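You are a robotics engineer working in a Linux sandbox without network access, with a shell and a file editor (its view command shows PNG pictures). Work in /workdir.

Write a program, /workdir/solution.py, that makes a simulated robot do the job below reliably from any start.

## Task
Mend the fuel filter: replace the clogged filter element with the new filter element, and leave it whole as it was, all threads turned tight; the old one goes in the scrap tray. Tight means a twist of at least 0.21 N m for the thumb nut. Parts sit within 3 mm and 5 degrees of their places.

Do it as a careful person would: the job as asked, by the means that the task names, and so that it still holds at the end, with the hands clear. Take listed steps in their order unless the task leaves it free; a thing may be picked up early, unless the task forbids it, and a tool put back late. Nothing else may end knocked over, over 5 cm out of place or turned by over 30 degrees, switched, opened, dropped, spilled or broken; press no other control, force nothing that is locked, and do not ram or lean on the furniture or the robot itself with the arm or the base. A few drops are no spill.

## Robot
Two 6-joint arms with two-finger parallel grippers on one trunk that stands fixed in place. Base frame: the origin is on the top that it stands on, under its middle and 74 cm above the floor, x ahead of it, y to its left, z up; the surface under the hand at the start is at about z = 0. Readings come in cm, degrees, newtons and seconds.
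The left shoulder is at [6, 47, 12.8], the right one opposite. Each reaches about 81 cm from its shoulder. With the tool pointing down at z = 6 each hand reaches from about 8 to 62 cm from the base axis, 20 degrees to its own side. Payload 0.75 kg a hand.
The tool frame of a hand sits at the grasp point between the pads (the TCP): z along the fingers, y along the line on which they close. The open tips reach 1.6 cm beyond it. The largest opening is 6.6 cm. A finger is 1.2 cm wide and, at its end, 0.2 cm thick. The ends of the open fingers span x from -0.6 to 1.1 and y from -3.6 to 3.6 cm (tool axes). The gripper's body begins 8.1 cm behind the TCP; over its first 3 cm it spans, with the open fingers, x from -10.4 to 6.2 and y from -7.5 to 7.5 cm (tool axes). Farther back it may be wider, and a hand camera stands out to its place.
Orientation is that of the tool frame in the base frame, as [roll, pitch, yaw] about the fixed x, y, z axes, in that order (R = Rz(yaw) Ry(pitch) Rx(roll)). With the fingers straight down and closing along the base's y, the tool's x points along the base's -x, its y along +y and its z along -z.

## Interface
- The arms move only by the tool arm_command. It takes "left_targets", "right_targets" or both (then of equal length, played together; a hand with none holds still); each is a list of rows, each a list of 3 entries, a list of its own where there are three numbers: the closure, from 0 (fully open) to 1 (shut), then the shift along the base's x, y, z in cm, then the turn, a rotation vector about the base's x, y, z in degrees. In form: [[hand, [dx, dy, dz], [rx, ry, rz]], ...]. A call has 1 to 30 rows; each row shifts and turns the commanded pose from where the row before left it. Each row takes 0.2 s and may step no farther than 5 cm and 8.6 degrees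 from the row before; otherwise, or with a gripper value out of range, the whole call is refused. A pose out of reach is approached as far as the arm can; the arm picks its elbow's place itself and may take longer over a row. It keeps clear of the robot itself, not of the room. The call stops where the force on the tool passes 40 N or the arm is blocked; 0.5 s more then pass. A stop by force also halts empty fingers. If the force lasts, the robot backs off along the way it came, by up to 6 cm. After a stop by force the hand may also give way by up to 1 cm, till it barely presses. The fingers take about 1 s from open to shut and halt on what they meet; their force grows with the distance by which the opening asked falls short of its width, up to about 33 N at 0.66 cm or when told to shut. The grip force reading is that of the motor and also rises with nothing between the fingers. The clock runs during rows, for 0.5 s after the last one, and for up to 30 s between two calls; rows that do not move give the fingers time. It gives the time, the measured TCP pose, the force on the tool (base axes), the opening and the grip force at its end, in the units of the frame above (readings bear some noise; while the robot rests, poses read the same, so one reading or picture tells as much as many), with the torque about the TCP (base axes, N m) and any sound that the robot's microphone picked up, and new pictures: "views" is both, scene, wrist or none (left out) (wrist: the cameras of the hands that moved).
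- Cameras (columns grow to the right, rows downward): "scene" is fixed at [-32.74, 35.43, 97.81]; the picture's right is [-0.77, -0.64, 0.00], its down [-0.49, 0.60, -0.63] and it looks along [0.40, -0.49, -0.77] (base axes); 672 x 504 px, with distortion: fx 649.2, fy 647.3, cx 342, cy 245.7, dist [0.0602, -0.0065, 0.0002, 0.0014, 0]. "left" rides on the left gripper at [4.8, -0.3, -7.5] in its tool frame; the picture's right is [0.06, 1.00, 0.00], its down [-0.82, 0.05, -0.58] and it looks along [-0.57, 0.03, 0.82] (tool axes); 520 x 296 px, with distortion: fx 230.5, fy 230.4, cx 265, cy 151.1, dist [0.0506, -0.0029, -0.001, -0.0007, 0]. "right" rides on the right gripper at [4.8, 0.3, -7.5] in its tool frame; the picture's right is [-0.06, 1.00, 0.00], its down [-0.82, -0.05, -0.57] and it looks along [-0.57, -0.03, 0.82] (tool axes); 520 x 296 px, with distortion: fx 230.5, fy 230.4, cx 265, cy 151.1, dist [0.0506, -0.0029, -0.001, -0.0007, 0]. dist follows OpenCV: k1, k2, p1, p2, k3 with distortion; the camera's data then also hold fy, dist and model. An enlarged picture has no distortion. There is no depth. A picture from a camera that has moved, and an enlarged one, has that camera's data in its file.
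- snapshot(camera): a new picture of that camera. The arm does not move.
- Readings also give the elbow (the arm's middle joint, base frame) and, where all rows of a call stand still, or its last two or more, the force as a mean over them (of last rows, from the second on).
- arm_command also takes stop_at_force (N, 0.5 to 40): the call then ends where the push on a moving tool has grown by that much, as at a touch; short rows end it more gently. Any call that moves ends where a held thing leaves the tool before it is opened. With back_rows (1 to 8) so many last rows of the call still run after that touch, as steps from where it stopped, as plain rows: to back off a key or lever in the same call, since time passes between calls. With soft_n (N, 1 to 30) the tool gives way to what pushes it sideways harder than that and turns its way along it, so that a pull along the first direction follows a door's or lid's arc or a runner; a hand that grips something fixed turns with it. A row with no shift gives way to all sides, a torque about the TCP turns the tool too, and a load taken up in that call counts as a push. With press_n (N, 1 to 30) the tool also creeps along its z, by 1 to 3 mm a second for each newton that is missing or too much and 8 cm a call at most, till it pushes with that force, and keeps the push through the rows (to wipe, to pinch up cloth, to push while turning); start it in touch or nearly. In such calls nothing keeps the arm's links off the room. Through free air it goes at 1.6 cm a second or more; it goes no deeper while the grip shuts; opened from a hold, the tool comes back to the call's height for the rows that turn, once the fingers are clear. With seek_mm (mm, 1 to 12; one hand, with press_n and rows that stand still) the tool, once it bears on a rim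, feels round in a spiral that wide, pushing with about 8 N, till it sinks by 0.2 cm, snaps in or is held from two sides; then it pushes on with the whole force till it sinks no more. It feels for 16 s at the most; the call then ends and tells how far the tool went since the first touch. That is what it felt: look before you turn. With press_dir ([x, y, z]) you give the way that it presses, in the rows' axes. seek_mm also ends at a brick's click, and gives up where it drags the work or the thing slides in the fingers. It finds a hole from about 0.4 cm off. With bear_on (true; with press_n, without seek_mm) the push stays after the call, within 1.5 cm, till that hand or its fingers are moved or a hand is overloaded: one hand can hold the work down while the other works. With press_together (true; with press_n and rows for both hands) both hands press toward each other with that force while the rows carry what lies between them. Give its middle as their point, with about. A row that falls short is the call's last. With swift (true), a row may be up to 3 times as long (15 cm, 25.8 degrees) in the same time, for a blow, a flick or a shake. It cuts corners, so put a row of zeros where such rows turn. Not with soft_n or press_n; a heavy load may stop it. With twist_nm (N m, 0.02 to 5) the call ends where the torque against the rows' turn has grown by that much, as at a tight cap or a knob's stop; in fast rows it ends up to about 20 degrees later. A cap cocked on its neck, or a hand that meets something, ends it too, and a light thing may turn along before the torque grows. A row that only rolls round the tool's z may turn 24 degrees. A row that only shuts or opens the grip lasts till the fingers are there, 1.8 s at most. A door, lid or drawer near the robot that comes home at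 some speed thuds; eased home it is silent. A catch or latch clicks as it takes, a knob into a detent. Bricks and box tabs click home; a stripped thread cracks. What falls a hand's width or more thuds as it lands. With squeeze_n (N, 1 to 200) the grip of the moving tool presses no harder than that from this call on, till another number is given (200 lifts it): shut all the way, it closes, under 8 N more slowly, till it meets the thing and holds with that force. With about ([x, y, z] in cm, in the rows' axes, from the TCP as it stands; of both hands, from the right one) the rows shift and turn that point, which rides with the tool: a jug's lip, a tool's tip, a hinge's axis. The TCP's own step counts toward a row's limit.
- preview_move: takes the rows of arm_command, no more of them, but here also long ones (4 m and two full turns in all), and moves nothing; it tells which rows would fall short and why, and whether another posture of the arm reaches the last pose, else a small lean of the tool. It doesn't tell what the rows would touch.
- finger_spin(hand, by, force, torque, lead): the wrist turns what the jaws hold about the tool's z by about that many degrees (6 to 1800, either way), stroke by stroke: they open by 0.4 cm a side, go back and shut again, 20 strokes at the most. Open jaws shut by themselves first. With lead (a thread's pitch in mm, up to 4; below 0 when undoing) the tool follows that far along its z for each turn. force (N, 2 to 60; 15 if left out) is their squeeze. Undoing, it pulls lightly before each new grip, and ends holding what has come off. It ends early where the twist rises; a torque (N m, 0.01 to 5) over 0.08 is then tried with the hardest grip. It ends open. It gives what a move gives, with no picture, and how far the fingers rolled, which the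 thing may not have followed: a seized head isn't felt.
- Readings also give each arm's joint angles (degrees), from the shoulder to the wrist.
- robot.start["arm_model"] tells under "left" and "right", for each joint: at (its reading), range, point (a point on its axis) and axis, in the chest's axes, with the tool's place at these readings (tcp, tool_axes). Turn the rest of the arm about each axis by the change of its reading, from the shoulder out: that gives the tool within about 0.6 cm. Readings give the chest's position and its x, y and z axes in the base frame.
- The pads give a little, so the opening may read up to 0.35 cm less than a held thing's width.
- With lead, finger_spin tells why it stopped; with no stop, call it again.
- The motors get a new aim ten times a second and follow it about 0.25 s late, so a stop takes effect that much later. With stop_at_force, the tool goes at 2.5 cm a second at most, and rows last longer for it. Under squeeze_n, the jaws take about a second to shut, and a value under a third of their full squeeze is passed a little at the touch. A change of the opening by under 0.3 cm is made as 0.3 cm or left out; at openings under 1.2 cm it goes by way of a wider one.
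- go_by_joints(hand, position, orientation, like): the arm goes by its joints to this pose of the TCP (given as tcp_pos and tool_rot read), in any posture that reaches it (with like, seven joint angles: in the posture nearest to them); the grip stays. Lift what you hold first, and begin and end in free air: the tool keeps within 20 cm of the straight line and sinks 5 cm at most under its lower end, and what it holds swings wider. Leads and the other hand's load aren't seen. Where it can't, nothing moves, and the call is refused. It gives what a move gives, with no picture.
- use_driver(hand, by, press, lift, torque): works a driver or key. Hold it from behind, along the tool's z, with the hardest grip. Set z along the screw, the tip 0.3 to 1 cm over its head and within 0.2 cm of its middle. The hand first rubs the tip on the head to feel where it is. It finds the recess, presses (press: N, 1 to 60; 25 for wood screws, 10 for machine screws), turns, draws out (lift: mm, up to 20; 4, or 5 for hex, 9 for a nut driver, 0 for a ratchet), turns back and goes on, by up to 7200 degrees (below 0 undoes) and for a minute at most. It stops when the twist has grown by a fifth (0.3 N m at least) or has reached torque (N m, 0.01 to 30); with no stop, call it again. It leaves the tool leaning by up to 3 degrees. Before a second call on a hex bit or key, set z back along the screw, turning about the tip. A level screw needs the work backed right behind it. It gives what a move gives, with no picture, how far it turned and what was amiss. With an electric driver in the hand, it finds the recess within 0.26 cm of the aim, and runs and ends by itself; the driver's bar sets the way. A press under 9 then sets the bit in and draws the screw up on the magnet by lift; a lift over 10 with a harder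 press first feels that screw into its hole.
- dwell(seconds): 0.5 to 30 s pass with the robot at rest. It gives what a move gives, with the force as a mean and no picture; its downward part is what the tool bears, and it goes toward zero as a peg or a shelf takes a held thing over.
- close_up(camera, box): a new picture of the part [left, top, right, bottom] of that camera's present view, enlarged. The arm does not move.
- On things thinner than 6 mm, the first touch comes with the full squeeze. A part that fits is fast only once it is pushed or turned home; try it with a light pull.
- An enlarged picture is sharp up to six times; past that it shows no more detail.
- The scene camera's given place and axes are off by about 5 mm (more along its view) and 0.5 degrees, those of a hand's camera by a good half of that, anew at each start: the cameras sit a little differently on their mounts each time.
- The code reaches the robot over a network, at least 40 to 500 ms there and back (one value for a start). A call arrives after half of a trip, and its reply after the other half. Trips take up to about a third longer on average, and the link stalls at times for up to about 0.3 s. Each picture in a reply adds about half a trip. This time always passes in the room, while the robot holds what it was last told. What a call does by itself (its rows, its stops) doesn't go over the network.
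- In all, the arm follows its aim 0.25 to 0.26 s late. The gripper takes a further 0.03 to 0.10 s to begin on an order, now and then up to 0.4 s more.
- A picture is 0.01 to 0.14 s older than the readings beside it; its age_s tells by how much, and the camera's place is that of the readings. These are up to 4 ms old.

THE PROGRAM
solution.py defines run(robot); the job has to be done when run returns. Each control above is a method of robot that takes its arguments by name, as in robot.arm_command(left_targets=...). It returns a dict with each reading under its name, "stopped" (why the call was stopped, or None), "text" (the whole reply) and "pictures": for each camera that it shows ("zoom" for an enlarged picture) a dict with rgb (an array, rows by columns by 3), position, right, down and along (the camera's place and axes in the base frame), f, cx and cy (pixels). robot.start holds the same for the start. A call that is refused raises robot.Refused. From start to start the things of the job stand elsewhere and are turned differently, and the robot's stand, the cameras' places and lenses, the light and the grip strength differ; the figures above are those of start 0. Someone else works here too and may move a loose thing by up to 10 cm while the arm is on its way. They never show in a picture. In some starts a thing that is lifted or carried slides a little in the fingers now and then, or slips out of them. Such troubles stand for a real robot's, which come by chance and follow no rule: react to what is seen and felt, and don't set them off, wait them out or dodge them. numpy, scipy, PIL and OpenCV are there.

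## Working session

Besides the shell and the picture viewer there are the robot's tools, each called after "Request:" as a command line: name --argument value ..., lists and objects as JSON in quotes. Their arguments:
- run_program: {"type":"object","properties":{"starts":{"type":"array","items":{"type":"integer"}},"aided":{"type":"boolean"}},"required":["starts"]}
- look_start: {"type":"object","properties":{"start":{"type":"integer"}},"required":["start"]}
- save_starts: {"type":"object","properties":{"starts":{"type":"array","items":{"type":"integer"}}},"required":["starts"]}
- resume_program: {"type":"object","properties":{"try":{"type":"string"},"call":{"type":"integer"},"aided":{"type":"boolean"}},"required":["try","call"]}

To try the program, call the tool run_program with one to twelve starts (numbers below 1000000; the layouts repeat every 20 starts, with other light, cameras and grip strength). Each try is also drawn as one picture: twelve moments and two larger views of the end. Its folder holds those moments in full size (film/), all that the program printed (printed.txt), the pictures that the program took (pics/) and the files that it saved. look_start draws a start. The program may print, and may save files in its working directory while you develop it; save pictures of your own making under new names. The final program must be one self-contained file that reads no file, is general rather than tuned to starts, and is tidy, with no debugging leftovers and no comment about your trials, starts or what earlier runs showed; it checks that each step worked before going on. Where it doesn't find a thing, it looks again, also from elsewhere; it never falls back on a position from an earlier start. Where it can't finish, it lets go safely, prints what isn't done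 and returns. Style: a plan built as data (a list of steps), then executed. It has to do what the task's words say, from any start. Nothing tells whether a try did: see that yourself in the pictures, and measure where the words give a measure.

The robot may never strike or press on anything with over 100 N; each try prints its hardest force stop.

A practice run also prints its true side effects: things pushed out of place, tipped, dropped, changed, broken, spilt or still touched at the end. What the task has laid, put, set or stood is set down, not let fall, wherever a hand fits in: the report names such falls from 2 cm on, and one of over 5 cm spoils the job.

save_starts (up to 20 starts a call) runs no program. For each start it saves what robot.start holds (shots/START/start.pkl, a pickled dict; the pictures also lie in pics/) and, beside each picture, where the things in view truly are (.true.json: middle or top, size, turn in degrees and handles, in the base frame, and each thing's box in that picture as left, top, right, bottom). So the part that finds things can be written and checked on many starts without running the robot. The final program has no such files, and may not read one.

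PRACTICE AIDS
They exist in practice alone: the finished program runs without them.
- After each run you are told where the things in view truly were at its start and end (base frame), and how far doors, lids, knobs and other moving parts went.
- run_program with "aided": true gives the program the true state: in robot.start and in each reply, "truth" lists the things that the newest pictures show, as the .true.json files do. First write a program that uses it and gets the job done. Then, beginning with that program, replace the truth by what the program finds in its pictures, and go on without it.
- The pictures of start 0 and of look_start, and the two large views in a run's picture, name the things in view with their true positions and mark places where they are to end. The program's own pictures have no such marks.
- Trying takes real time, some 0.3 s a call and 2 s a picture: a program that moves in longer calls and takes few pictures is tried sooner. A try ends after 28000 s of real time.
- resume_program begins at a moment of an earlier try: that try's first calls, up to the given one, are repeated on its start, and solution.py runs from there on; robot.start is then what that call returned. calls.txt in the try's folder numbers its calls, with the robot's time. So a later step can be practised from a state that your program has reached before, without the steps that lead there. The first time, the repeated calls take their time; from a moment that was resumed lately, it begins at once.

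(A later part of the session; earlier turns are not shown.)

```bash
cd /workdir && cat src/30_vision* src/35_finding*
```

```text
# ---------------------------------------------------------------- seeing

def given_pose(picture):
    return axes_frame([picture["right"], picture["down"], picture["along"]], picture["position"])


class View:
    """A picture, and the pose of the camera that took it."""

    def __init__(self, picture, pose):
        self.rgb, self.pose = picture["rgb"], pose
        self.size = np.array(self.rgb.shape[1::-1])
        self.focal = picture["f"]
        self.matrix = np.array([[picture["f"], 0, picture["cx"]],
                                [0, picture.get("fy", picture["f"]), picture["cy"]], [0, 0, 1]])
        self.distortion = np.array(picture.get("dist", np.zeros(5)), float)
        self.colour = cv2.GaussianBlur(self.rgb.astype(np.float32), (0, 0), 0.8)
        self.tones = np.dstack([self.colour.mean(2), self.colour[..., 0] - self.colour[..., 2]])
        self.blind = np.zeros(self.rgb.shape[:2], np.uint8)

    @property
    def eye(self):
        return self.pose[:3, 3]

    def depth(self, points):
        return (np.asarray(points) - self.eye) @ self.pose[:3, 2]

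    def pixels(self, points):
        local = (np.asarray(points) - self.eye) @ self.pose[:3, :3]
        x, y = (local[..., k] / np.maximum(local[..., 2], 0.5) for k in (0, 1))
        k1, k2, p1, p2, _ = self.distortion
        r2 = np.minimum(x * x + y * y, 4.0)
        gain = 1 + k1 * r2 + k2 * r2 * r2
        bent = np.stack([x * gain + 2 * p1 * x * y + p2 * (r2 + 2 * x * x),
                         y * gain + p1 * (r2 + 2 * y * y) + 2 * p2 * x * y], -1)
        return bent * self.matrix.diagonal()[:2] + self.matrix[:2, 2]

    def sample(self, image, pixels):
        pixels = np.asarray(pixels, np.float32)
        grid = pixels if pixels.ndim == 3 else pixels[None]
        values = cv2.remap(image, grid[..., 0], grid[..., 1], cv2.INTER_LINEAR, borderMode=cv2.BORDER_REPLICATE)
        return values if pixels.ndim == 3 else values[0]

    def shows(self, pixels):
        inside = ((pixels > 3) & (pixels < self.size - 4)).all(-1)
        return inside & (self.sample(self.blind, pixels) == 0)

    def paint(self, image, points, value):
        """Fill the hull of these points in an image of the view."""
        hull = cv2.convexHull(np.clip(self.pixels(points), -1e4, 1e4).round().astype(np.int32))
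        cv2.fillConvexPoly(image, hull, value)

    def blank(self, points):
        """Disregard what lies behind the hull of these points."""
        self.paint(self.blind, points, 255)


def outline(view, model, pose, others=()):
    """The edge points of a model (shapes, each at its height) that nothing hides from the camera."""
    eye = apply(inv(pose), view.eye)
    rows = np.vstack([shape.edges(eye - (0, 0, z)) + np.r_[0, 0, z, np.zeros(7)] for shape, z in model])
    for shape, place in [(shape, pose @ shift(z=z)) for shape, z in model] + list(others):
        rows = rows[~shape.hides(apply(inv(place), view.eye), apply(inv(place) @ pose, rows[:, :3]))]
    return rows


def in_picture(view, rows, pose):
    """The pixels of edge points and their outward normals in the picture."""
    pixels, ahead, outside = (view.pixels(apply(pose, rows[:, :3] + 0.01 * step))
                              for step in (0, rows[:, 3:6], rows[:, 6:9]))
    normals = unit(ahead - pixels)[:, ::-1] * (-1, 1)
    return pixels, normals * np.sign(((outside - pixels) * normals).sum(1))[:, None]


def contrast(slopes, tones):
    """How much the changes in brightness and in yellowness speak for an edge of each tone."""
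    light, yellow = slopes[..., 0], slopes[..., 1]
    return np.select([tones == DARK, tones == BRIGHT, tones == BRASS], [light, -light, -yellow], abs(light))


def nearest_edges(view, pixels, normals, tones, reach):
    """For each point, how far along its normal the best edge lies, and how clear that is (0 to 1)."""
    steps = np.arange(-reach - 2, reach + 2.01, 0.5)
    line = pixels[:, None] + steps[None, :, None] * normals[:, None]
    across = (normals[:, ::-1] * (-1, 1))[:, None]
    profile = sum(view.sample(view.tones, line + side * across) for side in (-1.5, 0, 1.5)) / 3
    rise, steps = contrast(profile[:, 4:] - profile[:, :-4], tones[:, None]), steps[3:-3]
    level = np.where(tones[:, None] == BRASS, 30, (profile[:, 5:-1, 0] + profile[:, 1:-5, 0]) / 6 + 8)
    before, middle, after = rise[:, :-2], rise[:, 1:-1], rise[:, 2:]
    clear = np.where((middle >= before) & (middle > after), np.clip(middle / level, 0, 1), 0)
    best = np.arange(len(pixels)), np.argmax(clear * np.exp(-0.5 * (steps / reach) ** 2), 1)
    bend = np.minimum(before[best] - 2 * middle[best] + after[best], -1e-6)
    return steps[best[1]] + 0.25 * np.clip((before[best] - after[best]) / bend, -2, 2), clear[best]


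def best_slide(view, rows, pose, span):
    """The slide across the picture, of up to span pixels, that lays an outline best on its edges."""
    stride = max(1.0, span / 22)
    pixels, normals = in_picture(view, rows[::2], pose)
    smooth = cv2.GaussianBlur(view.tones, (0, 0), max(1.0, stride))
    grid = np.arange(-span, span + 0.01, stride)
    slides = np.stack(np.meshgrid(grid, grid), -1).reshape(-1, 2)
    spots = pixels[None] + slides[:, None]
    slopes = view.sample(smooth, spots + stride * normals) - view.sample(smooth, spots - stride * normals)
    votes = np.clip(contrast(slopes, rows[None, ::2, 9]), -10, 25) * view.shows(spots)
    return slides[np.argmax(votes.sum(1) * (1 - 0.15 * (norm(slides, axis=1) / span) ** 2))]


Fit = namedtuple("Fit", "pose weight support count")


def fit(view, model, pose, freedom, pivot, search=0.0, reach=0.4, others=()):
    """Lay a model's outline on the picture's edges.

    freedom is how far the pose may be off along and about the axes of pivot, a frame given in the pose's own.
    search and reach (cm) bound the first slide of the whole outline and each point's look for its edge.
    support is the share of the points in view that end on an edge.
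    """
    start, nothing = pose @ pivot, Fit(pose, np.zeros((6, 6)), 0.0, 0)
    scale = view.focal / max(view.depth(start[:3, 3]), 4.0)
    rows = outline(view, model, pose, others)
    if len(rows) < 12:
        return nothing
    if search:
        pose = shift(*view.pose[:3, :2] @ best_slide(view, rows, pose, search * scale) / scale) @ pose
    prior = np.diag(1 / np.array(freedom, float) ** 2)
    nudges = [pivot @ from_vector(v) @ inv(pivot) for v in np.eye(6) * 1e-3]
    for span in np.geomspace(max(reach * scale, 2.5), 2.0, 6):
        rows = outline(view, model, pose, others)
        if len(rows) >= 12:
            rows = rows[view.shows(view.pixels(apply(pose, rows[:, :3])))]
        if len(rows) < 12:
            return nothing
        pixels, normals = in_picture(view, rows, pose)
        offsets, clear = nearest_edges(view, pixels, normals, rows[:, 9], span)
        jacobian = np.stack([((view.pixels(apply(pose @ nudge, rows[:, :3])) - pixels) * normals).sum(1) * 1e3
                             for nudge in nudges], 1)
        step, spread = np.zeros(6), max(0.6, span / 4)
        for _ in range(5):
            misses = offsets - jacobian @ step
            weights = np.where(clear > 0.12, clear, 0) / (1 + (misses / spread) ** 2) / (2.5 * spread) ** 2
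            weight = jacobian.T @ (weights[:, None] * jacobian)
            step = np.linalg.solve(weight + prior,
                                   jacobian.T @ (weights * offsets) - prior @ to_vector(inv(start) @ pose @ pivot))
        pose = pose @ pivot @ from_vector(step) @ inv(pivot)
    good = (clear > 0.15) & (abs(misses) < max(1.0, 0.055 * scale))
    return Fit(pose, weight, good.mean(), good.sum())


# ---------------------------------------------------------------- finding things on the table

PLAIN, BLACK, YELLOW, RED, UNSEEN = range(5)
TABLE_LOW, TABLE_HIGH = np.array([-18.0, -72.0]), np.array([66.0, 72.0])


def drum(radius, low, high):
    """Points that enclose a cylinder."""
    angles = np.arange(16) * np.pi / 8
    return np.vstack([Lathe.spun((radius, z), angles) for z in (low, high)])


def block(x, y, low, high):
    return np.array([(a, b, z) for a in (-x, x) for b in (-y, y) for z in (low, high)])


def table_grid(low, high, cell, z=0.0):
    x, y = np.meshgrid(*(np.arange(a, b, cell) for a, b in zip(low, high)), indexing="ij")
    return np.dstack([x, y, np.full_like(x, z)])


def top_view(view, image, grid, unseen):
    """What an image of the view shows at each point of a grid."""
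    pixels = view.pixels(grid)
    ahead = view.depth(grid) > 0.55 * norm(grid - view.eye, axis=-1)
    values = cv2.remap(image, *pixels.astype(np.float32).transpose(2, 0, 1), cv2.INTER_NEAREST)
    return np.where(view.shows(pixels) & ahead, values, unseen).astype(np.uint8)


def balanced(view):
    """The picture's colours as shares of the bare table's."""
    grid = table_grid((0, -45), (40, 45), 1.0)
    seen = top_view(view, np.ones_like(view.blind), grid, 0) > 0
    colours = view.sample(view.colour, view.pixels(grid))[seen] if seen.sum() > 200 else view.colour.reshape(-1, 3)
    light = colours.mean(1)
    return view.colour / np.median(colours[light > 0.6 * np.percentile(light, 90)], axis=0)


def colour_classes(view):
    red, green, blue = balanced(view).transpose(2, 0, 1)
    reddish = (red > 1.3 * green + 0.08) & (red - green > 2.5 * (green - blue))
    yellowish = (red + green > 3.1 * blue + 0.08) & (red > 0.9 * green)
    return np.select([reddish, yellowish, red + green + blue < 1.25], [RED, YELLOW, BLACK], PLAIN).astype(np.uint8)


def stencil(eye, pieces, pose, level, cell):
    """The colour classes of a thing and of a margin round it, as the eye sees them against a level."""
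    outlines = []
    for points, colour in sorted(((apply(pose, points), colour) for points, colour in pieces),
                                 key=lambda piece: (piece[0].mean(0) - eye) @ pose[:3, 2] *
                                 np.sign((eye - pose[:3, 3]) @ pose[:3, 2])):
        cast = eye[:2] + (points[:, :2] - eye[:2]) * ((eye[2] - level) / (eye[2] - points[:, 2]))[:, None]
        outlines.append(((cast - pose[:2, 3]) / cell, colour))
    half = int(max(abs(points).max() for points, _ in outlines)) + 6
    image = np.full((2 * half + 1,) * 2, UNSEEN, np.uint8)
    for points, colour in outlines:
        cv2.fillConvexPoly(image, cv2.convexHull(((points[:, ::-1] + half) * 16).astype(np.int32)), colour, shift=4)
    distance = cv2.distanceTransform((image == UNSEEN).astype(np.uint8), cv2.DIST_L2, 3)
    return image, (distance > 1) & (distance < 4.5)


Match = namedtuple("Match", "score pose")


def matches(view, pieces, postures, known=(), low=TABLE_LOW, high=TABLE_HIGH):
    """The places where a thing of these coloured pieces may be, best first, with a score up to 1.

    known are the pieces, in the base frame, of other things that must not be taken for it.
    """
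    classes, colours, found = colour_classes(view), [colour for _, colour in pieces], []
    for points, colour in known:
        if colour in colours:
            view.paint(classes, points, UNSEEN)
    cell, reach = 0.3, 11
    for posture in postures:
        heights = np.vstack([apply(posture, points) for points, _ in pieces])[:, 2]
        if view.eye[2] < heights.max() + 6:
            continue
        level = heights.mean()
        tiles = table_grid(low + reach * cell, high + reach * cell, 2 * reach * cell)
        ground = top_view(view, classes, table_grid(low, high + 2 * reach * cell, cell, level), UNSEEN)
        coloured = cv2.dilate(np.uint8(np.isin(ground, colours)), np.ones((2 * reach + 1,) * 2))
        for index in np.argwhere(coloured[reach::2 * reach, reach::2 * reach][:len(tiles), :len(tiles[0])]):
            tile = shift(*tiles[tuple(index)]) @ posture
            image, margin = stencil(view.eye, pieces, tile, level, cell)
            span = (len(image) // 2 + reach) * cell
            grid = table_grid(tile[:2, 3] - span, tile[:2, 3] + span + cell / 2, cell, level)
            seen = top_view(view, classes, grid, UNSEEN)
            tests = [(image == colour, seen == colour) for colour in set(colours)
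                     if (image == colour).sum() > min(60, 0.2 * (image != UNSEEN).sum())]
            tests.append((margin, ~np.isin(seen, colours)))
            shares = [cv2.matchTemplate(np.float32(np.where(seen == UNSEEN, 0.4, right)),
                                        np.float32(where / where.sum()), cv2.TM_CCORR) for where, right in tests]
            scores = np.prod(np.maximum(shares, 0), axis=0) ** (2 / len(shares))
            best = np.unravel_index(scores.argmax(), scores.shape)
            found.append(Match(scores[best], shift(*(np.array(best) - reach) * cell) @ tile))
    return distinct(found)


def distinct(found):
    """The best matches that lie apart from each other."""
    kept = []
    for match in sorted(found, key=lambda match: -match.score):
        if match.score > 0.2 and all(norm(match.pose[:2, 3] - other.pose[:2, 3]) > 4 for other in kept):
            kept.append(match)
    return kept


FILTER_PIECES = [(block(6.5, 5, 0, 0.6), BLACK), (drum(3.7, 0.6, 10.8), BLACK),
                 (drum(1.6, 10.8, 13.2), BLACK), (drum(1.6, 13.2, 14.4), YELLOW)]
NEW_PIECES = [(drum(2.7, 0, 0.3), BLACK), (drum(2.65, 0.3, 7.9), YELLOW), (drum(2.7, 7.9, 8.2), BLACK)]
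OLD_PIECES = [(drum(2.7, 0, 8.2), BLACK)]
COVER_PIECES = [(drum(3.7, 0, 4), BLACK), (drum(1.6, 4, 5.8), BLACK)]
NUT_PIECES = [(drum(1.6, 0.5, 1.8), YELLOW)]
TRAY_PIECES = [(block(7.5, 6.5, 0, 3.5), RED)]


class Table:
    """Where the pictures have shown bare table."""

    CELL = 0.5

    def __init__(self):
        self.grid = table_grid(TABLE_LOW, TABLE_HIGH, self.CELL)
        self.bare = np.zeros(self.grid.shape[:2], np.uint8)
        self.rooms = np.zeros(self.bare.shape)

    def add(self, view):
        colour = balanced(view)
        light = colour.mean(2) + 0.01
        relief = cv2.morphologyEx(light, cv2.MORPH_GRADIENT, np.ones((3, 3)))
        even = (light > 0.5) & (np.ptp(colour, axis=2) < 0.13 * light) & (relief < 0.09 * light)
        seen = top_view(view, cv2.erode(np.uint8(even), np.ones((3, 3))), self.grid, 0)
        disc = cv2.getStructuringElement(cv2.MORPH_ELLIPSE, (11, 11))
        self.note(self.bare | cv2.morphologyEx(seen, cv2.MORPH_OPEN, disc))

    def strike_out(self, place):
        self.note(self.bare & (norm(self.grid[..., :2] - place[:2, 3], axis=2) > 4))

    def note(self, bare):
        inside, outside = (cv2.distanceTransform(cells, cv2.DIST_L2, 5) for cells in (bare, 1 - bare))
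        self.bare, self.rooms = bare, (inside - outside) * self.CELL

    def room(self, points):
        """How far each point is from the bare table's border; below 0 outside it."""
        index = ((np.asarray(points)[..., :2] - TABLE_LOW) / self.CELL).round().astype(int)
        index = np.clip(index, 0, np.array(self.bare.shape) - 1)
        return self.rooms[index[..., 0], index[..., 1]]
```

```bash
cd /workdir && cat src/40_arm* src/45_eyes*
```

```text
# ---------------------------------------------------------------- arms

JOINTS = [0, 1, 3, 4, 5, 6]
LEAST_BEND = 10.0  # the wrist is kept from lining up with the forearm
STILL = np.array([0.06, 0.12, 0.15, 0.12, 0.15, 0.2])


class Arm:
    """One arm, driven in true poses.

    Its joints read off by `offsets`, and friction keeps each `slack` behind its aim.
    Both are learnt while it works.
    """

    def __init__(self, link, side):
        self.link, self.side = link, side
        start = link.reply
        model = start["arm_model"][side]
        chest = axes_frame(start["chest axes"], start["chest position"])
        self.zero = np.array(model["at"])[JOINTS]
        self.limits = np.array(model["range"])[JOINTS]
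        self.limits[4, 0] = LEAST_BEND
        self.points = apply(chest, model["point"])[JOINTS]
        self.axes = unit(np.array(model["axis"])[JOINTS] @ chest[:3, :3].T)
        self.home = chest @ axes_frame(model["tool_axes"], model["tcp"])
        self.shoulder = self.points[1]
        self.wrist = apply(inv(self.home), self.points[4])
        self.span = norm(self.points[2] - self.shoulder) + norm(self.points[4] - self.points[2])
        self.roll_sign = np.sign(self.axes[5] @ self.home[:3, 2])
        self.offsets = np.zeros(6)
        self.slack = np.array([0.25, 0.7, 0.6, 0.2, 0.15, 0.3])
        self.way, self.bias = np.zeros(6), np.zeros(6)
        self.goal, self.moved = self.joints(), np.zeros(6, bool)
        self.mount = inv(self.reading()) @ given_pose(link.robot.start["pictures"][side])
        self.aim = self.holding(self.joints())
        self.closure, self.emptied, self.hemmed_in = 0.0, False, False

    def value(self, name):
        return np.array(self.link.reply[f"{self.side}_{name}"])

    def reading(self):
        rotation = Rotation.from_euler("xyz", self.value("tool_rot"), degrees=True)
        return frame(rotation.as_matrix(), self.value("tcp_pos"))

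    def joints(self):
        """The joint readings, refined by the finer reading of the tool's place."""
        joints = self.value("joint angles")[JOINTS]
        pose, jacobian = self.chain(joints)
        weights = np.array([10, 10, 10, 1, 1, 1])
        rows = np.r_[jacobian * weights[:, None], np.eye(6)]
        errors = np.r_[change(pose, self.reading()) * weights, np.zeros(6)]
        return joints + np.linalg.lstsq(rows, errors, rcond=None)[0]

    def chain(self, joints):
        """The tool's pose and the arm's Jacobian at these joint angles."""
        pose, axes, points = np.eye(4), [], []
        for axis, point, angle in zip(self.axes, self.points, joints - self.zero):
            axes.append(pose[:3, :3] @ axis)
            points.append(apply(pose, point))
            rotation = cv2.Rodrigues(axis * np.radians(angle))[0]
            pose = pose @ frame(rotation, point - rotation @ point)
        pose = pose @ self.home
        levers = np.radians(np.cross(axes, pose[:3, 3] - np.array(points)))
        return pose, np.c_[levers, axes].T

    def pose(self):
        return self.chain(self.joints() + self.offsets)[0]

    def holding(self, joints):
        """The command under which the arm, sagging at shoulder and elbow, rests at these readings."""
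        reach = norm(apply(self.chain(joints)[0], self.wrist)[:2] - self.shoulder[:2])
        return self.chain(joints - np.array([0, 0.034 * reach - 0.55, 0.7, 0, 0, 0]))[0]

    def facing(self, place):
        return bearing(np.asarray(place)[:2] - self.shoulder[:2])

    def rolled(self):
        """The wrist's roll about the tool's z."""
        return self.joints()[5] * self.roll_sign

    def spare(self, pose):
        """How much farther than to this pose the arm could stretch."""
        return self.span - norm(apply(pose, self.wrist) - self.shoulder)

    def leeway(self, joints):
        """How far the joints are from their limits."""
        return min((joints - self.limits[:, 0]).min(), (self.limits[:, 1] - joints).min())

    def solve(self, pose, near=None):
        """The joint readings at a pose, elbow up, or just short of it at full stretch; None if out of reach."""
        wrist, short = apply(pose, self.wrist), max(0.0, 0.8 - self.spare(pose))
        if short > 2:
            return None
        pose = shift(*short * unit(self.shoulder - wrist)) @ pose
        joints = near
        if near is None:
            waist = wrap(self.facing(wrist) - self.facing(self.points[4])) * self.axes[0, 2]
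            joints = np.array([self.zero[0] + waist, 15, 70, 0, 80, 0])
            joints[5] = to_vector(inv(self.chain(joints)[0]) @ pose)[5] * self.roll_sign
        for _ in range(25):
            reached, jacobian = self.chain(joints + self.offsets)
            error = change(reached, pose)
            if norm(error) < 0.01:
                joints = wrap(joints) if near is None else joints
                return joints if self.leeway(joints) > 2 else None
            step = np.linalg.lstsq(jacobian, error, rcond=None)[0]
            joints = joints + step * min(1.0, 30 / abs(step).max())
        return None

    def play(self, aims, **options):
        """Command these poses, one a row. True if the arm went through all of them."""
        rows = []
        for aim in aims:
            step = change(self.aim, aim)
            count = int(max(norm(step[:3]) / 4.9, norm(step[3:]) / 8.4)) + 1
            rows += [[self.closure, (step[:3] / count).tolist(), (step[3:] / count).tolist()]] * count
            self.aim = aim
        return self.send(rows, **options)

    def send(self, rows, **options):
        for first in range(0, len(rows), 30):
            targets = {f"{self.side}_targets": rows[first:first + 30]}
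            reply = self.link.call("arm_command", **targets, **options)
            self.emptied, self.hemmed_in = "left the tool" in str(reply["stopped"]), "robot's body" in reply["text"]
            if reply["stopped"] or "out of reach" in reply["text"]:
                self.aim = self.holding(self.joints())
                return False
        return True

    def follow(self, poses, **options):
        """Go through these poses, each joint's aim leading it by its slack. True if the arm went through."""
        aims, last = [], self.joints()
        self.goal, self.moved = last, np.zeros(6, bool)
        for pose in poses:
            self.goal = self.solve(pose, self.goal)
            if self.goal is None:
                raise Trouble(f"the {self.side} arm cannot reach {pose[:3, 3].round(1)}")
            moving = abs(self.goal - last) > STILL
            self.way = np.where(moving, np.sign(self.goal - last), self.way)
            last, self.moved = np.where(moving, self.goal, last), self.moved | moving
            aims.append(self.holding(self.goal + self.bias + self.way * self.slack))
        return self.play(aims, **options)

    def learn(self):
        """After a short move through free air, correct slack and bias by where the joints came to rest."""
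        error = np.clip(self.joints() - self.goal, -0.5, 0.5)
        self.slack = np.clip(self.slack - 0.3 * error * self.way * self.moved, 0.05, 1.5)
        self.bias = np.clip(self.bias - 0.3 * error, -0.8, 0.8)

    def relax(self):
        """Stop pushing."""
        self.way = np.zeros(6)
        self.play([self.holding(self.joints() + self.bias)])

    def trim(self):
        """In free air, rock the joints ever less, so that they come to rest on their aim."""
        centre = self.joints() + self.bias
        pose, jacobian = self.chain(centre)
        way = np.sign(np.linalg.solve(jacobian, np.r_[0, 0, 0, heading(self.facing(pose[:3, 3]) + 45)]))
        sizes = [1.0, 1.0, -1.0, -1.0, 0.8, 0.8, -0.65, -0.65, 0.5, 0.5, -0.4, -0.4, 0.2, 0.0]
        through = self.play([self.holding(centre + size * way * (1.6 * self.slack + 0.3)) for size in sizes])
        self.aim, self.way, self.bias = self.holding(self.joints()), np.zeros(6), np.zeros(6)
        return through

    def between(self, start, goal):
        """Poses on the way that the joints take from start to goal."""
        first, last = self.solve(start, self.joints()), self.solve(goal)
        if first is None or last is None:
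            raise Trouble(f"the {self.side} arm cannot reach {goal[:3, 3].round(1)}")
        count = int((abs(last - first) / (3, 3, 4, 6, 6, 7)).max()) + 2
        return [self.chain(joints + self.offsets)[0] for joints in np.linspace(first, last, count)]

    def swung(self, pose, ahead, up):
        """The pose, moved about this far ahead and up by waist and shoulder alone."""
        lever = pose[:3, 3] - self.shoulder
        rise = np.cross(heading(self.facing(apply(pose, self.wrist))), UP) * up / max(norm(lever[:2]), 15)
        sweep = -UP * np.sign(lever[1]) * ahead / max(abs(lever[1]), 15)
        rotation = turn(*np.degrees(sweep)) @ turn(*np.degrees(rise))
        return shift(*self.shoulder) @ rotation @ shift(*-self.shoulder) @ pose

    def grip(self, width):
        """Set the fingers to this opening; 0 shuts them. Returns the opening that they end at."""
        self.closure = float(np.clip(1 - width / OPEN_WIDTH, 0, 1))
        self.play([self.aim] * 2)
        return float(self.value("width"))

    def roll(self, angle, pace=23.0, rest=0, **options):
        """Roll about the tool's own axis, then stand still for some rows. True if the arm went through."""
        count = int(abs(angle) / pace) + 1
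        rows = [[self.closure, [0, 0, 0], (self.aim[:3, 2] * angle / count).tolist()]] * count
        self.aim = self.aim @ turn(z=angle)
        return self.send(rows + [[self.closure, [0, 0, 0], [0, 0, 0]]] * rest, **options)


# ---------------------------------------------------------------- cameras

class Link:
    """The robot, with its newest readings."""

    def __init__(self, robot):
        self.robot, self.reply = robot, dict(robot.start)

    def call(self, name, **arguments):
        try:
            reply = getattr(self.robot, name)(**arguments)
        except self.robot.Refused as refusal:
            raise Trouble(f"{name} was refused: {refusal}") from refusal
        self.reply.update(reply)
        return reply


class Camera:
    """The scene camera, or the one on an arm."""

    def __init__(self, link, arm=None):
        self.link, self.arm, self.name = link, arm, arm.side if arm else "scene"
        self.lens = link.robot.start["pictures"][self.name]
        self.stand = given_pose(self.lens)

    def pose(self):
        return self.arm.pose() @ self.arm.mount if self.arm else self.stand

    def correct(self, seen, true):
        """Swing the fixed camera so that a point that it saw at seen is where it truly is."""
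        eye = self.stand[:3, 3]
        self.stand = shift(*eye) @ swing(seen - eye, true - eye) @ shift(*-eye) @ self.stand

    def view(self, picture, fingers=False):
        view = View(picture, self.pose())
        if self.arm and not fingers:
            for side in (1, -1):
                view.blank(apply(self.arm.pose(), (FINGER + (0, self.arm.value("width") / 2, 0)) * (1, side, 1)))
        return view

    def look(self):
        return self.view(self.link.call("snapshot", camera=self.name)["pictures"][self.name])

    def look_at(self, points, fingers=False):
        """An enlarged picture that holds these points."""
        whole = View(self.lens, self.pose())
        pixels = np.clip(whole.pixels(points), 0, whole.size)
        half = whole.size / 2 * np.clip((np.ptp(pixels, axis=0) / whole.size).max(), 1 / 5, 1)
        middle = np.clip((pixels.min(0) + pixels.max(0)) / 2, half, whole.size - half)
        box = np.r_[middle - half, middle + half].round().astype(int).tolist()
        return self.view(self.link.call("close_up", camera=self.name, box=box)["pictures"]["zoom"], fingers)


def around(pose, radius, low, high):
    """Points that enclose a cylinder about the pose's z."""
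    return apply(pose, drum(radius, low, high))


Sighting = namedtuple("Sighting", "joints seen root")
PIVOT = shift(z=10)  # the point of the filter that its fits turn about


class Calibration:
    """An arm's joint offsets, its camera's mount and the filter's place, from what that camera saw."""

    def __init__(self, arm, filter_pose):
        self.arm, self.filter = arm, filter_pose
        self.first_mount, self.first_filter, self.state = arm.mount, filter_pose, np.zeros(15)
        self.of_filter, self.of_fingers = [], []
        self.usual = [arm.solve(hand_pose(arm.shoulder * (1, 1, 0) + r * heading(arm.facing((20, 0))) + (0, 0, 14),
                                          arm.facing((20, 0)))) for r in (35, 50)]

    def sighting(self, view, found, pivot, floor):
        """floor: the doubt, in cm and degrees, that is left however sharp the picture is."""
        doubt = inv(found.weight + 1e-3 * np.eye(6)) + np.diag(np.repeat(floor, 3) ** 2)
        return Sighting(self.arm.joints(), inv(view.pose) @ found.pose @ pivot,
                        np.linalg.cholesky(inv(doubt)).T)

    def add_filter(self, view, found):
        self.of_filter.append(self.sighting(view, found, PIVOT, (0.02, 0.05)))
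        self.solve()

    def add_fingers(self, view, found):
        self.of_fingers.append(self.sighting(view, found, shift(), (0.02, 0.05)))
        self.solve()

    def unpack(self, state):
        place = shift(*state[12:14]) @ self.first_filter @ turn(z=state[14])
        return state[:6], self.first_mount @ from_vector(state[6:12]), place

    def misfit(self, state):
        offsets, mount, place = self.unpack(state)
        chain = self.arm.chain
        parts = [state / np.r_[4, 1, 1, 4, 1, 5, [0.25] * 3, [0.35] * 3, 1.5, 1.5, 10]]
        parts += [change(chain(joints)[0], chain(joints + offsets)[0])[:3] / 0.6 for joints in self.usual]
        parts += [s.root @ to_vector(inv(mount @ s.seen)) for s in self.of_fingers]
        parts += [s.root @ to_vector(inv(chain(s.joints + offsets)[0] @ mount @ s.seen) @ place @ PIVOT)
                  for s in self.of_filter]
        return np.concatenate(parts)

    def solve(self):
        self.state = least_squares(self.misfit, self.state, loss="soft_l1", f_scale=3.0, max_nfev=20).x
        self.arm.offsets, self.arm.mount, self.filter = self.unpack(self.state)
```

```bash
cd /workdir && cat src/50_bench* src/65_nut*
```

```text
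# ---------------------------------------------------------------- the things of the job

ON_FILTER, LOOSE, IN_HAND, LOST = range(4)
STUD_TOP, PLATE_TOP, TRAY_FLOOR = 13.9, 0.62, 0.4
TRAY_HALF = np.array([7.3, 6.3])
CRUISE = 10.0  # nothing passes over the table lower than this
BOARD, WALL = 14.0, 39.0  # this far behind the filter, the instruction board or the wall may be met
POLE = 4.5  # the hands keep this far from the axis of the robot's pole
PINCH = 1.2  # where the pads bear, along the tool's z

# hold is the part's pose in the tool frame, and tilt the angle between the hand and the part's axis: None if askew.
Grip = namedtuple("Grip", "hold width tilt opening", defaults=[OPEN_WIDTH])


def grips(height, width, tilts, aside=0.0):
    """The ways to pinch a part at a height. A slanting fingertip is drawn back, so that it reaches no deeper."""
    return [Grip(inv(hand_pose((0, aside, height + 0.38 * np.sin(np.radians(2 * abs(tilt)))), 0, tilt) @
                     shift(z=-PINCH)), width, tilt) for tilt in tilts]


class Part:
    """A loose part. Its pose is that of its foot, which rests at the height seat when on the filter.

    leans are the angles at which it can rest on the table, and perches the heights at which the filter can catch it.
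    makeshifts are grips that serve only to get it out of a tight corner.
    """

    def __init__(self, name, shape, pieces, seat, leans, perches, grips, makeshifts=()):
        self.name, self.shape, self.pieces, self.seat = name, shape, pieces, seat
        self.leans, self.perches, self.grips, self.makeshifts = leans, perches, grips, makeshifts
        self.state, self.pose, self.reversible = ON_FILTER, None, 180 not in leans
        self.play = 1.3 if shape is NUT else 0.5  # how far over its seat it is still on the filter
        self.centre = shift(z=shape.height / 2)
        self.upright = next(grip for grip in grips if grip.tilt == 0)

    def bulk(self, margin=0.0):
        radius, height = self.shape.radius + margin, self.shape.height + margin
        return np.vstack([drum(radius, -margin, height), drum(radius / 2, -margin, height)])

    def middle(self, pose):
        return (pose @ self.centre)[:3, 3]

    def pivot(self, pose):
        """The base's axes at the part's middle, in the part's frame."""
        return inv(pose) @ shift(*self.middle(pose))

    def alike(self, pose, yaws):
        """Poses in which the part looks the same: end for end, or spun about its axis, to these yaws if it stands."""
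        axis = pose[:3, 2]
        if abs(axis[2]) > 0.85:
            ways = [heading(yaw) for yaw in yaws]
        else:
            ways = [side * UP + slope * np.cross(axis, UP) for side in (1, -1) for slope in (0, 0.25, -0.25, 0.5, -0.5)]
        return np.array([frame(np.c_[np.cross(y, z), y, z], self.middle(pose)) @ inv(self.centre)
                         for z in ([axis, -axis] if self.reversible else [axis]) for y in unit(np.cross(z, ways))])

    def postures(self, lean, step):
        """The part at rest at this lean, its middle over the origin, turned round in steps."""
        pose = turn(y=lean) @ inv(self.centre)
        radii, heights = self.shape.corners.T
        pose = shift(z=-apply(pose, np.c_[radii, 0 * radii, heights])[:, 2].min()) @ pose
        return [turn(z=yaw) @ pose for yaw in range(0, 180 if self.reversible else 360, step if lean % 180 else 360)]

    def rests(self, step):
        return [pose for lean in self.leans for pose in self.postures(lean, step)]


def make_parts():
    slants = range(-70, 71, 10)
    by_wall = [grip for side in (1, -1) for grip in grips(1.2, 0.4, (-160, -150, -140, 140, 150, 160, 180), 3.5 * side)]
    by_rim = grips(1.05, 3.1, range(-170, 181, 10))
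    by_faces = [Grip(shift(z=PINCH) @ turn(x=side) @ turn(z=90) @ shift(z=-0.9), 1.75, 90) for side in (90, -90)]
    askew = [Grip(shift(z=PINCH) @ inv(hand_pose((0, 0, 0), yaw, tilt)) @ turn(y=90) @ shift(z=-0.9), 1.75, None)
             for yaw in range(0, 360, 15) for tilt in range(-30, 51, 10)]
    parts = {"nut": Part("thumb nut", NUT, NUT_PIECES, 12.6, (0, 90, 180), (13.2, 10.8), by_rim + by_faces,
                         [grip._replace(opening=4.8) for grip in by_rim + askew]),
             "cover": Part("cover", COVER, COVER_PIECES, 6.8, (0, 90, 139.4, 180), (6.8, 10.3),
                           grips(4.75, 3.1, slants) + by_wall),
             "old": Part("clogged element", OLD_ELEMENT, OLD_PIECES, 1.8, (0, 90), (1.8, 7.45),
                         grips(6.8, 5.3, range(-90, 91, 10))),
             "new": Part("new element", NEW_ELEMENT, NEW_PIECES, 1.8, (0, 90), (1.8, 7.45),
                         grips(6.8, 5.3, range(-90, 91, 10)))}
    parts["new"].state = LOST
    return parts


TRAY_WALL = Part("tray's wall", Lathe((0, 3.5, None), (0.3, 3.5, None), (0.3, 0, None)), [], 0, [0], [],
                 grips(2.7, 0.2, range(-40, 41, 20)))


class Bench:
    """What is known of the table and of the things on it. The scene camera's gaze tells its front from its back."""

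    def __init__(self, gaze):
        self.table, self.parts = Table(), make_parts()
        self.rear = -1 if gaze[0] < -0.1 else 1
        self.filter, self.tray, self.tray_home = None, None, None
        self.fixtures = [(0.0, 0.0, POLE, 8.0)]

    def fitted(self, but=None):
        """The filter as it stands: its shapes, each at its height."""
        return [(PLATE, 0), (BOWL, 0)] + [(part.shape, part.seat) for part in self.parts.values()
                                          if part.state == ON_FILTER and part is not but]

    def pieces(self):
        """The coloured pieces of all that is known, a little enlarged."""
        pieces = [(drum(radius + 1, 0, height) + (x, y, 0), BLACK) for x, y, radius, height in self.fixtures]
        pieces += [(apply(self.filter, points), colour) for points, colour in
                   ((block(6.8, 5.3, 0, 0.6), BLACK), (drum(4.1, 0, 7.5), BLACK), (block(7.2, 1.1, 2, 4.5), YELLOW))]
        for part in self.parts.values():
            if part.state in (ON_FILTER, LOOSE):
                pose = part.pose if part.state == LOOSE else self.filter @ shift(z=part.seat)
                pieces += [(apply(pose, part.bulk(0.5)), colour) for _, colour in part.pieces]
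        return pieces

    def behind(self, points):
        """How far points lie behind the filter."""
        return self.rear * (np.asarray(points)[..., 0] - self.filter[0, 3])

    def on_filter(self, place):
        return apart(place, self.filter) < 4.5 and place[2, 3] > 1.5

    def in_tray(self, point, margin=0.0):
        return self.tray is not None and (abs(apply(inv(self.tray), point)[:2]) < TRAY_HALF - margin).all()

    def floor(self, point):
        """The height of what lies under a point."""
        on_plate = (abs(apply(inv(self.filter), point)[:2]) < PLATE.HALF).all()
        return PLATE_TOP if on_plate else TRAY_FLOOR if self.in_tray(point) else 0.0

    def obstacles(self, but=None, with_filter=True):
        """Upright cylinders round all that is known: x, y, radius, height."""
        rows = list(self.fixtures)
        if self.filter is not None and with_filter:
            rows += [(*self.filter[:2, 3], *size) for size in ((3.9, 10.9), (1.7, 14.4))]
            rows += [(*apply(self.filter, (x, 0, 0))[:2], 1.0, 4.5) for x in (-6, -4.5, 4.5, 6)]
        if self.tray is not None:
            wall = np.array([(a, b) for side in (1, -1) for along in np.linspace(-1, 1, 11)
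                             for a, b in ((side, along), (along, side))]) * TRAY_HALF
            rows += [(*apply(self.tray, (x, y, 0))[:2], 0.5, 3.5) for x, y in wall]
        for part in self.parts.values():
            if part.state == LOOSE and part is not but:
                points = apply(part.pose, part.bulk())
                middle = points.mean(0)[:2]
                rows.append((*middle, norm(points[:, :2] - middle, axis=1).max(), points[:, 2].max()))
        return np.array(rows)

    def rise(self, points):
        """How far the points must rise to pass over everything, the board that leans behind the filter too."""
        rows, floors = self.obstacles(), np.full(len(points), CRUISE)
        if self.filter is not None:
            floors = np.clip(1.6 * (self.behind(points) - 5), CRUISE, 28)
        near = norm(points[:, None, :2] - rows[:, :2], axis=2) < rows[:, 2] + 1.5
        return max(0.0, (np.maximum(np.where(near, rows[:, 3] + 1.5, 0).max(1), floors) - points[:, 2]).max())

    def risk(self, points):
        """How deep the points may be in unknown things, taken to slope up from the bare table's border."""
        return max(0.0, (1.5 * (2 - self.table.room(points)) - points[:, 2]).max())

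    def free_spots(self, count=40, spacing=3.0):
        """Places to set a part down at: on bare table and near the filter, the best first."""
        points, rows, spots = self.table.grid[::3, ::3].reshape(-1, 3), self.obstacles(), []
        room = np.minimum(self.table.room(points),
                          (norm(points[:, None, :2] - rows[:, :2], axis=2) - rows[:, 2] - 1).min(1))
        room = np.minimum(room, norm(points[:, :2] - (-6, 0), axis=1) - 11)
        cost = norm(points - self.filter[:3, 3], axis=1) - 4 * np.minimum(room, 7.5)
        for point in points[room > 4.5][np.argsort(cost[room > 4.5])]:
            if len(spots) < count and not self.in_tray(point) and all(norm(point - spot) > spacing for spot in spots):
                spots.append(point)
        return [shift(*spot) for spot in spots]


def clearance(points, cylinders):
    """The least distance of the points from upright cylinders; below 0 inside one."""
    beside = norm(points[:, None, :2] - cylinders[:, :2], axis=2) - cylinders[:, 2]
    return np.maximum(beside, points[:, 2:] - cylinders[:, 3]).min()


def off_pole(points):
    """The level offsets of points from the robot's pole, which leans back from the origin."""
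    return np.c_[points[:, 0] - 2.7 + 0.37 * np.maximum(points[:, 2], 7), points[:, 1]]


def trapped(points, shoulder):
    """Whether some of the points are behind the pole, and would meet it in a swing about the shoulder."""
    offsets, spokes = off_pole(points), points[:, :2] - shoulder[:2]
    gaps = norm(spokes - offsets, axis=1) - norm(spokes, axis=1)
    return ((offsets[:, 0] < 0) & (gaps < POLE + 2.5)).any()


def past_pole(points):
    """How far ahead the points must move to keep clear of the pole."""
    x, y = off_pole(points).T
    return max(0.0, np.where(abs(y) < POLE, np.sqrt(np.maximum(POLE ** 2 - y ** 2, 0)) - x, 0).max())


# ---------------------------------------------------------------- the thread

PITCH = 0.125
STROKE = 145.0  # the wrist rolls this far to either side
TIGHT = 0.33  # N m, with a margin over the 0.21 asked
MOST_STROKES = 16


class Thread:
    """The thumb nut on its stud, and the hand that turns it."""

    def __init__(self, hand, nut):
        self.hand, self.arm, self.nut = hand, hand.arm, nut
        self.turned = 0.0  # how many degrees the nut is off its seat
        self.length = None  # at how many degrees it came off
        self.free = []  # torque readings with the nut running free

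    def twist(self):
        """The torque against turning home."""
        return self.arm.value("moment")[2]

    def regrip(self, roll):
        """Open, wind the wrist back to roll, centre the hand and shut."""
        self.arm.grip(self.nut.upright.width + 1.8)
        self.hand.check(self.arm.roll(roll - self.arm.rolled()))
        place = self.hand.filter[:3, 3] + (0, 0, self.nut.seat + PITCH * np.clip(self.turned, 0, 2400) / 360)
        self.hand.settle(shift(*place) @ turn(z=yaw_of(self.arm.pose())) @ inv(self.nut.upright.hold), 0.1)
        self.hand.shut_on(self.nut, self.nut.upright)

    def comes_off(self):
        """Pull lightly at the nut. If the thread holds it, the hand stops pulling."""
        start = self.arm.pose()
        self.hand.move(shift(z=0.9) @ start, 0.2)
        if self.arm.pose()[2, 3] - start[2, 3] > 0.45 and self.arm.value("width") > self.nut.upright.width - 0.35:
            return True
        self.arm.relax()
        return False

    def undo(self):
        """Unscrew the nut and lift it off."""
        self.hand.approach(self.nut, self.nut.upright, rolls=[0])
        for _ in range(MOST_STROKES):
            self.regrip(STROKE)
            self.hand.check(self.arm.roll(-30, 5) and self.arm.roll(30 - 2 * STROKE))
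            self.turned += 2 * STROKE
            if self.turned > 1200 and self.comes_off():
                self.turned = self.length = self.length or self.turned
                self.hand.lift(self.nut, self.nut.upright)
                return
        raise Trouble("the thumb nut does not come off")

    def start(self):
        """Set the held nut on the stud and turn it until the thread has taken it."""
        hand, entry = self.hand, 1.0
        for _ in range(3):
            target = hand.offer(hand.filter @ shift(z=STUD_TOP - 0.5), entry, rolls=[-STROKE])
            skew = inv(hand.grip.hold) @ hand.hold
            if lean(skew) > 7 or norm(apply(skew, (0, 0, 1))[:2]) > 0.35:
                hand.grip = hand.grip._replace(tilt=None)
                raise Trouble("the thumb nut sits askew in the fingers")
            hand.insert(target, entry, 0.3)
            ran = self.arm.roll(2 * STROKE, 12, twist_nm=0.2)
            hand.check(True)
            self.free = [self.twist()]
            if not ran or not self.comes_off():
                self.length = self.length or self.turned
                self.nut.state, hand.part, self.turned = ON_FILTER, None, self.length - 2 * STROKE
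                if not ran:
                    raise Trouble("the thumb nut binds on the thread")
                return
        raise Trouble("the thread does not take the thumb nut")

    def do_up(self):
        """Run the nut down, at first in whole strokes, then in short steps until it is tight."""
        while self.turned > 2 * STROKE + 450:
            self.regrip(-STROKE)
            ran = self.arm.roll(2 * STROKE, twist_nm=0.15)
            self.turned = self.turned - 2 * STROKE if ran else 0.0
            self.free += [self.twist()] * ran
        for _ in range(MOST_STROKES):
            self.regrip(-STROKE)
            self.turned, twist = self.turned - 2 * STROKE, 0.0
            while self.arm.rolled() < STROKE or (twist > 0.1 and self.arm.rolled() < STROKE + 20):
                self.hand.check(self.arm.roll(2 if twist > 0.1 else 8, 4.1, rest=2))
                twist = self.twist() - np.median(self.free)
                if twist > TIGHT:
                    return
                if twist < 0.1:
                    self.free.append(self.twist())
        raise Trouble("the thumb nut does not get tight")
```

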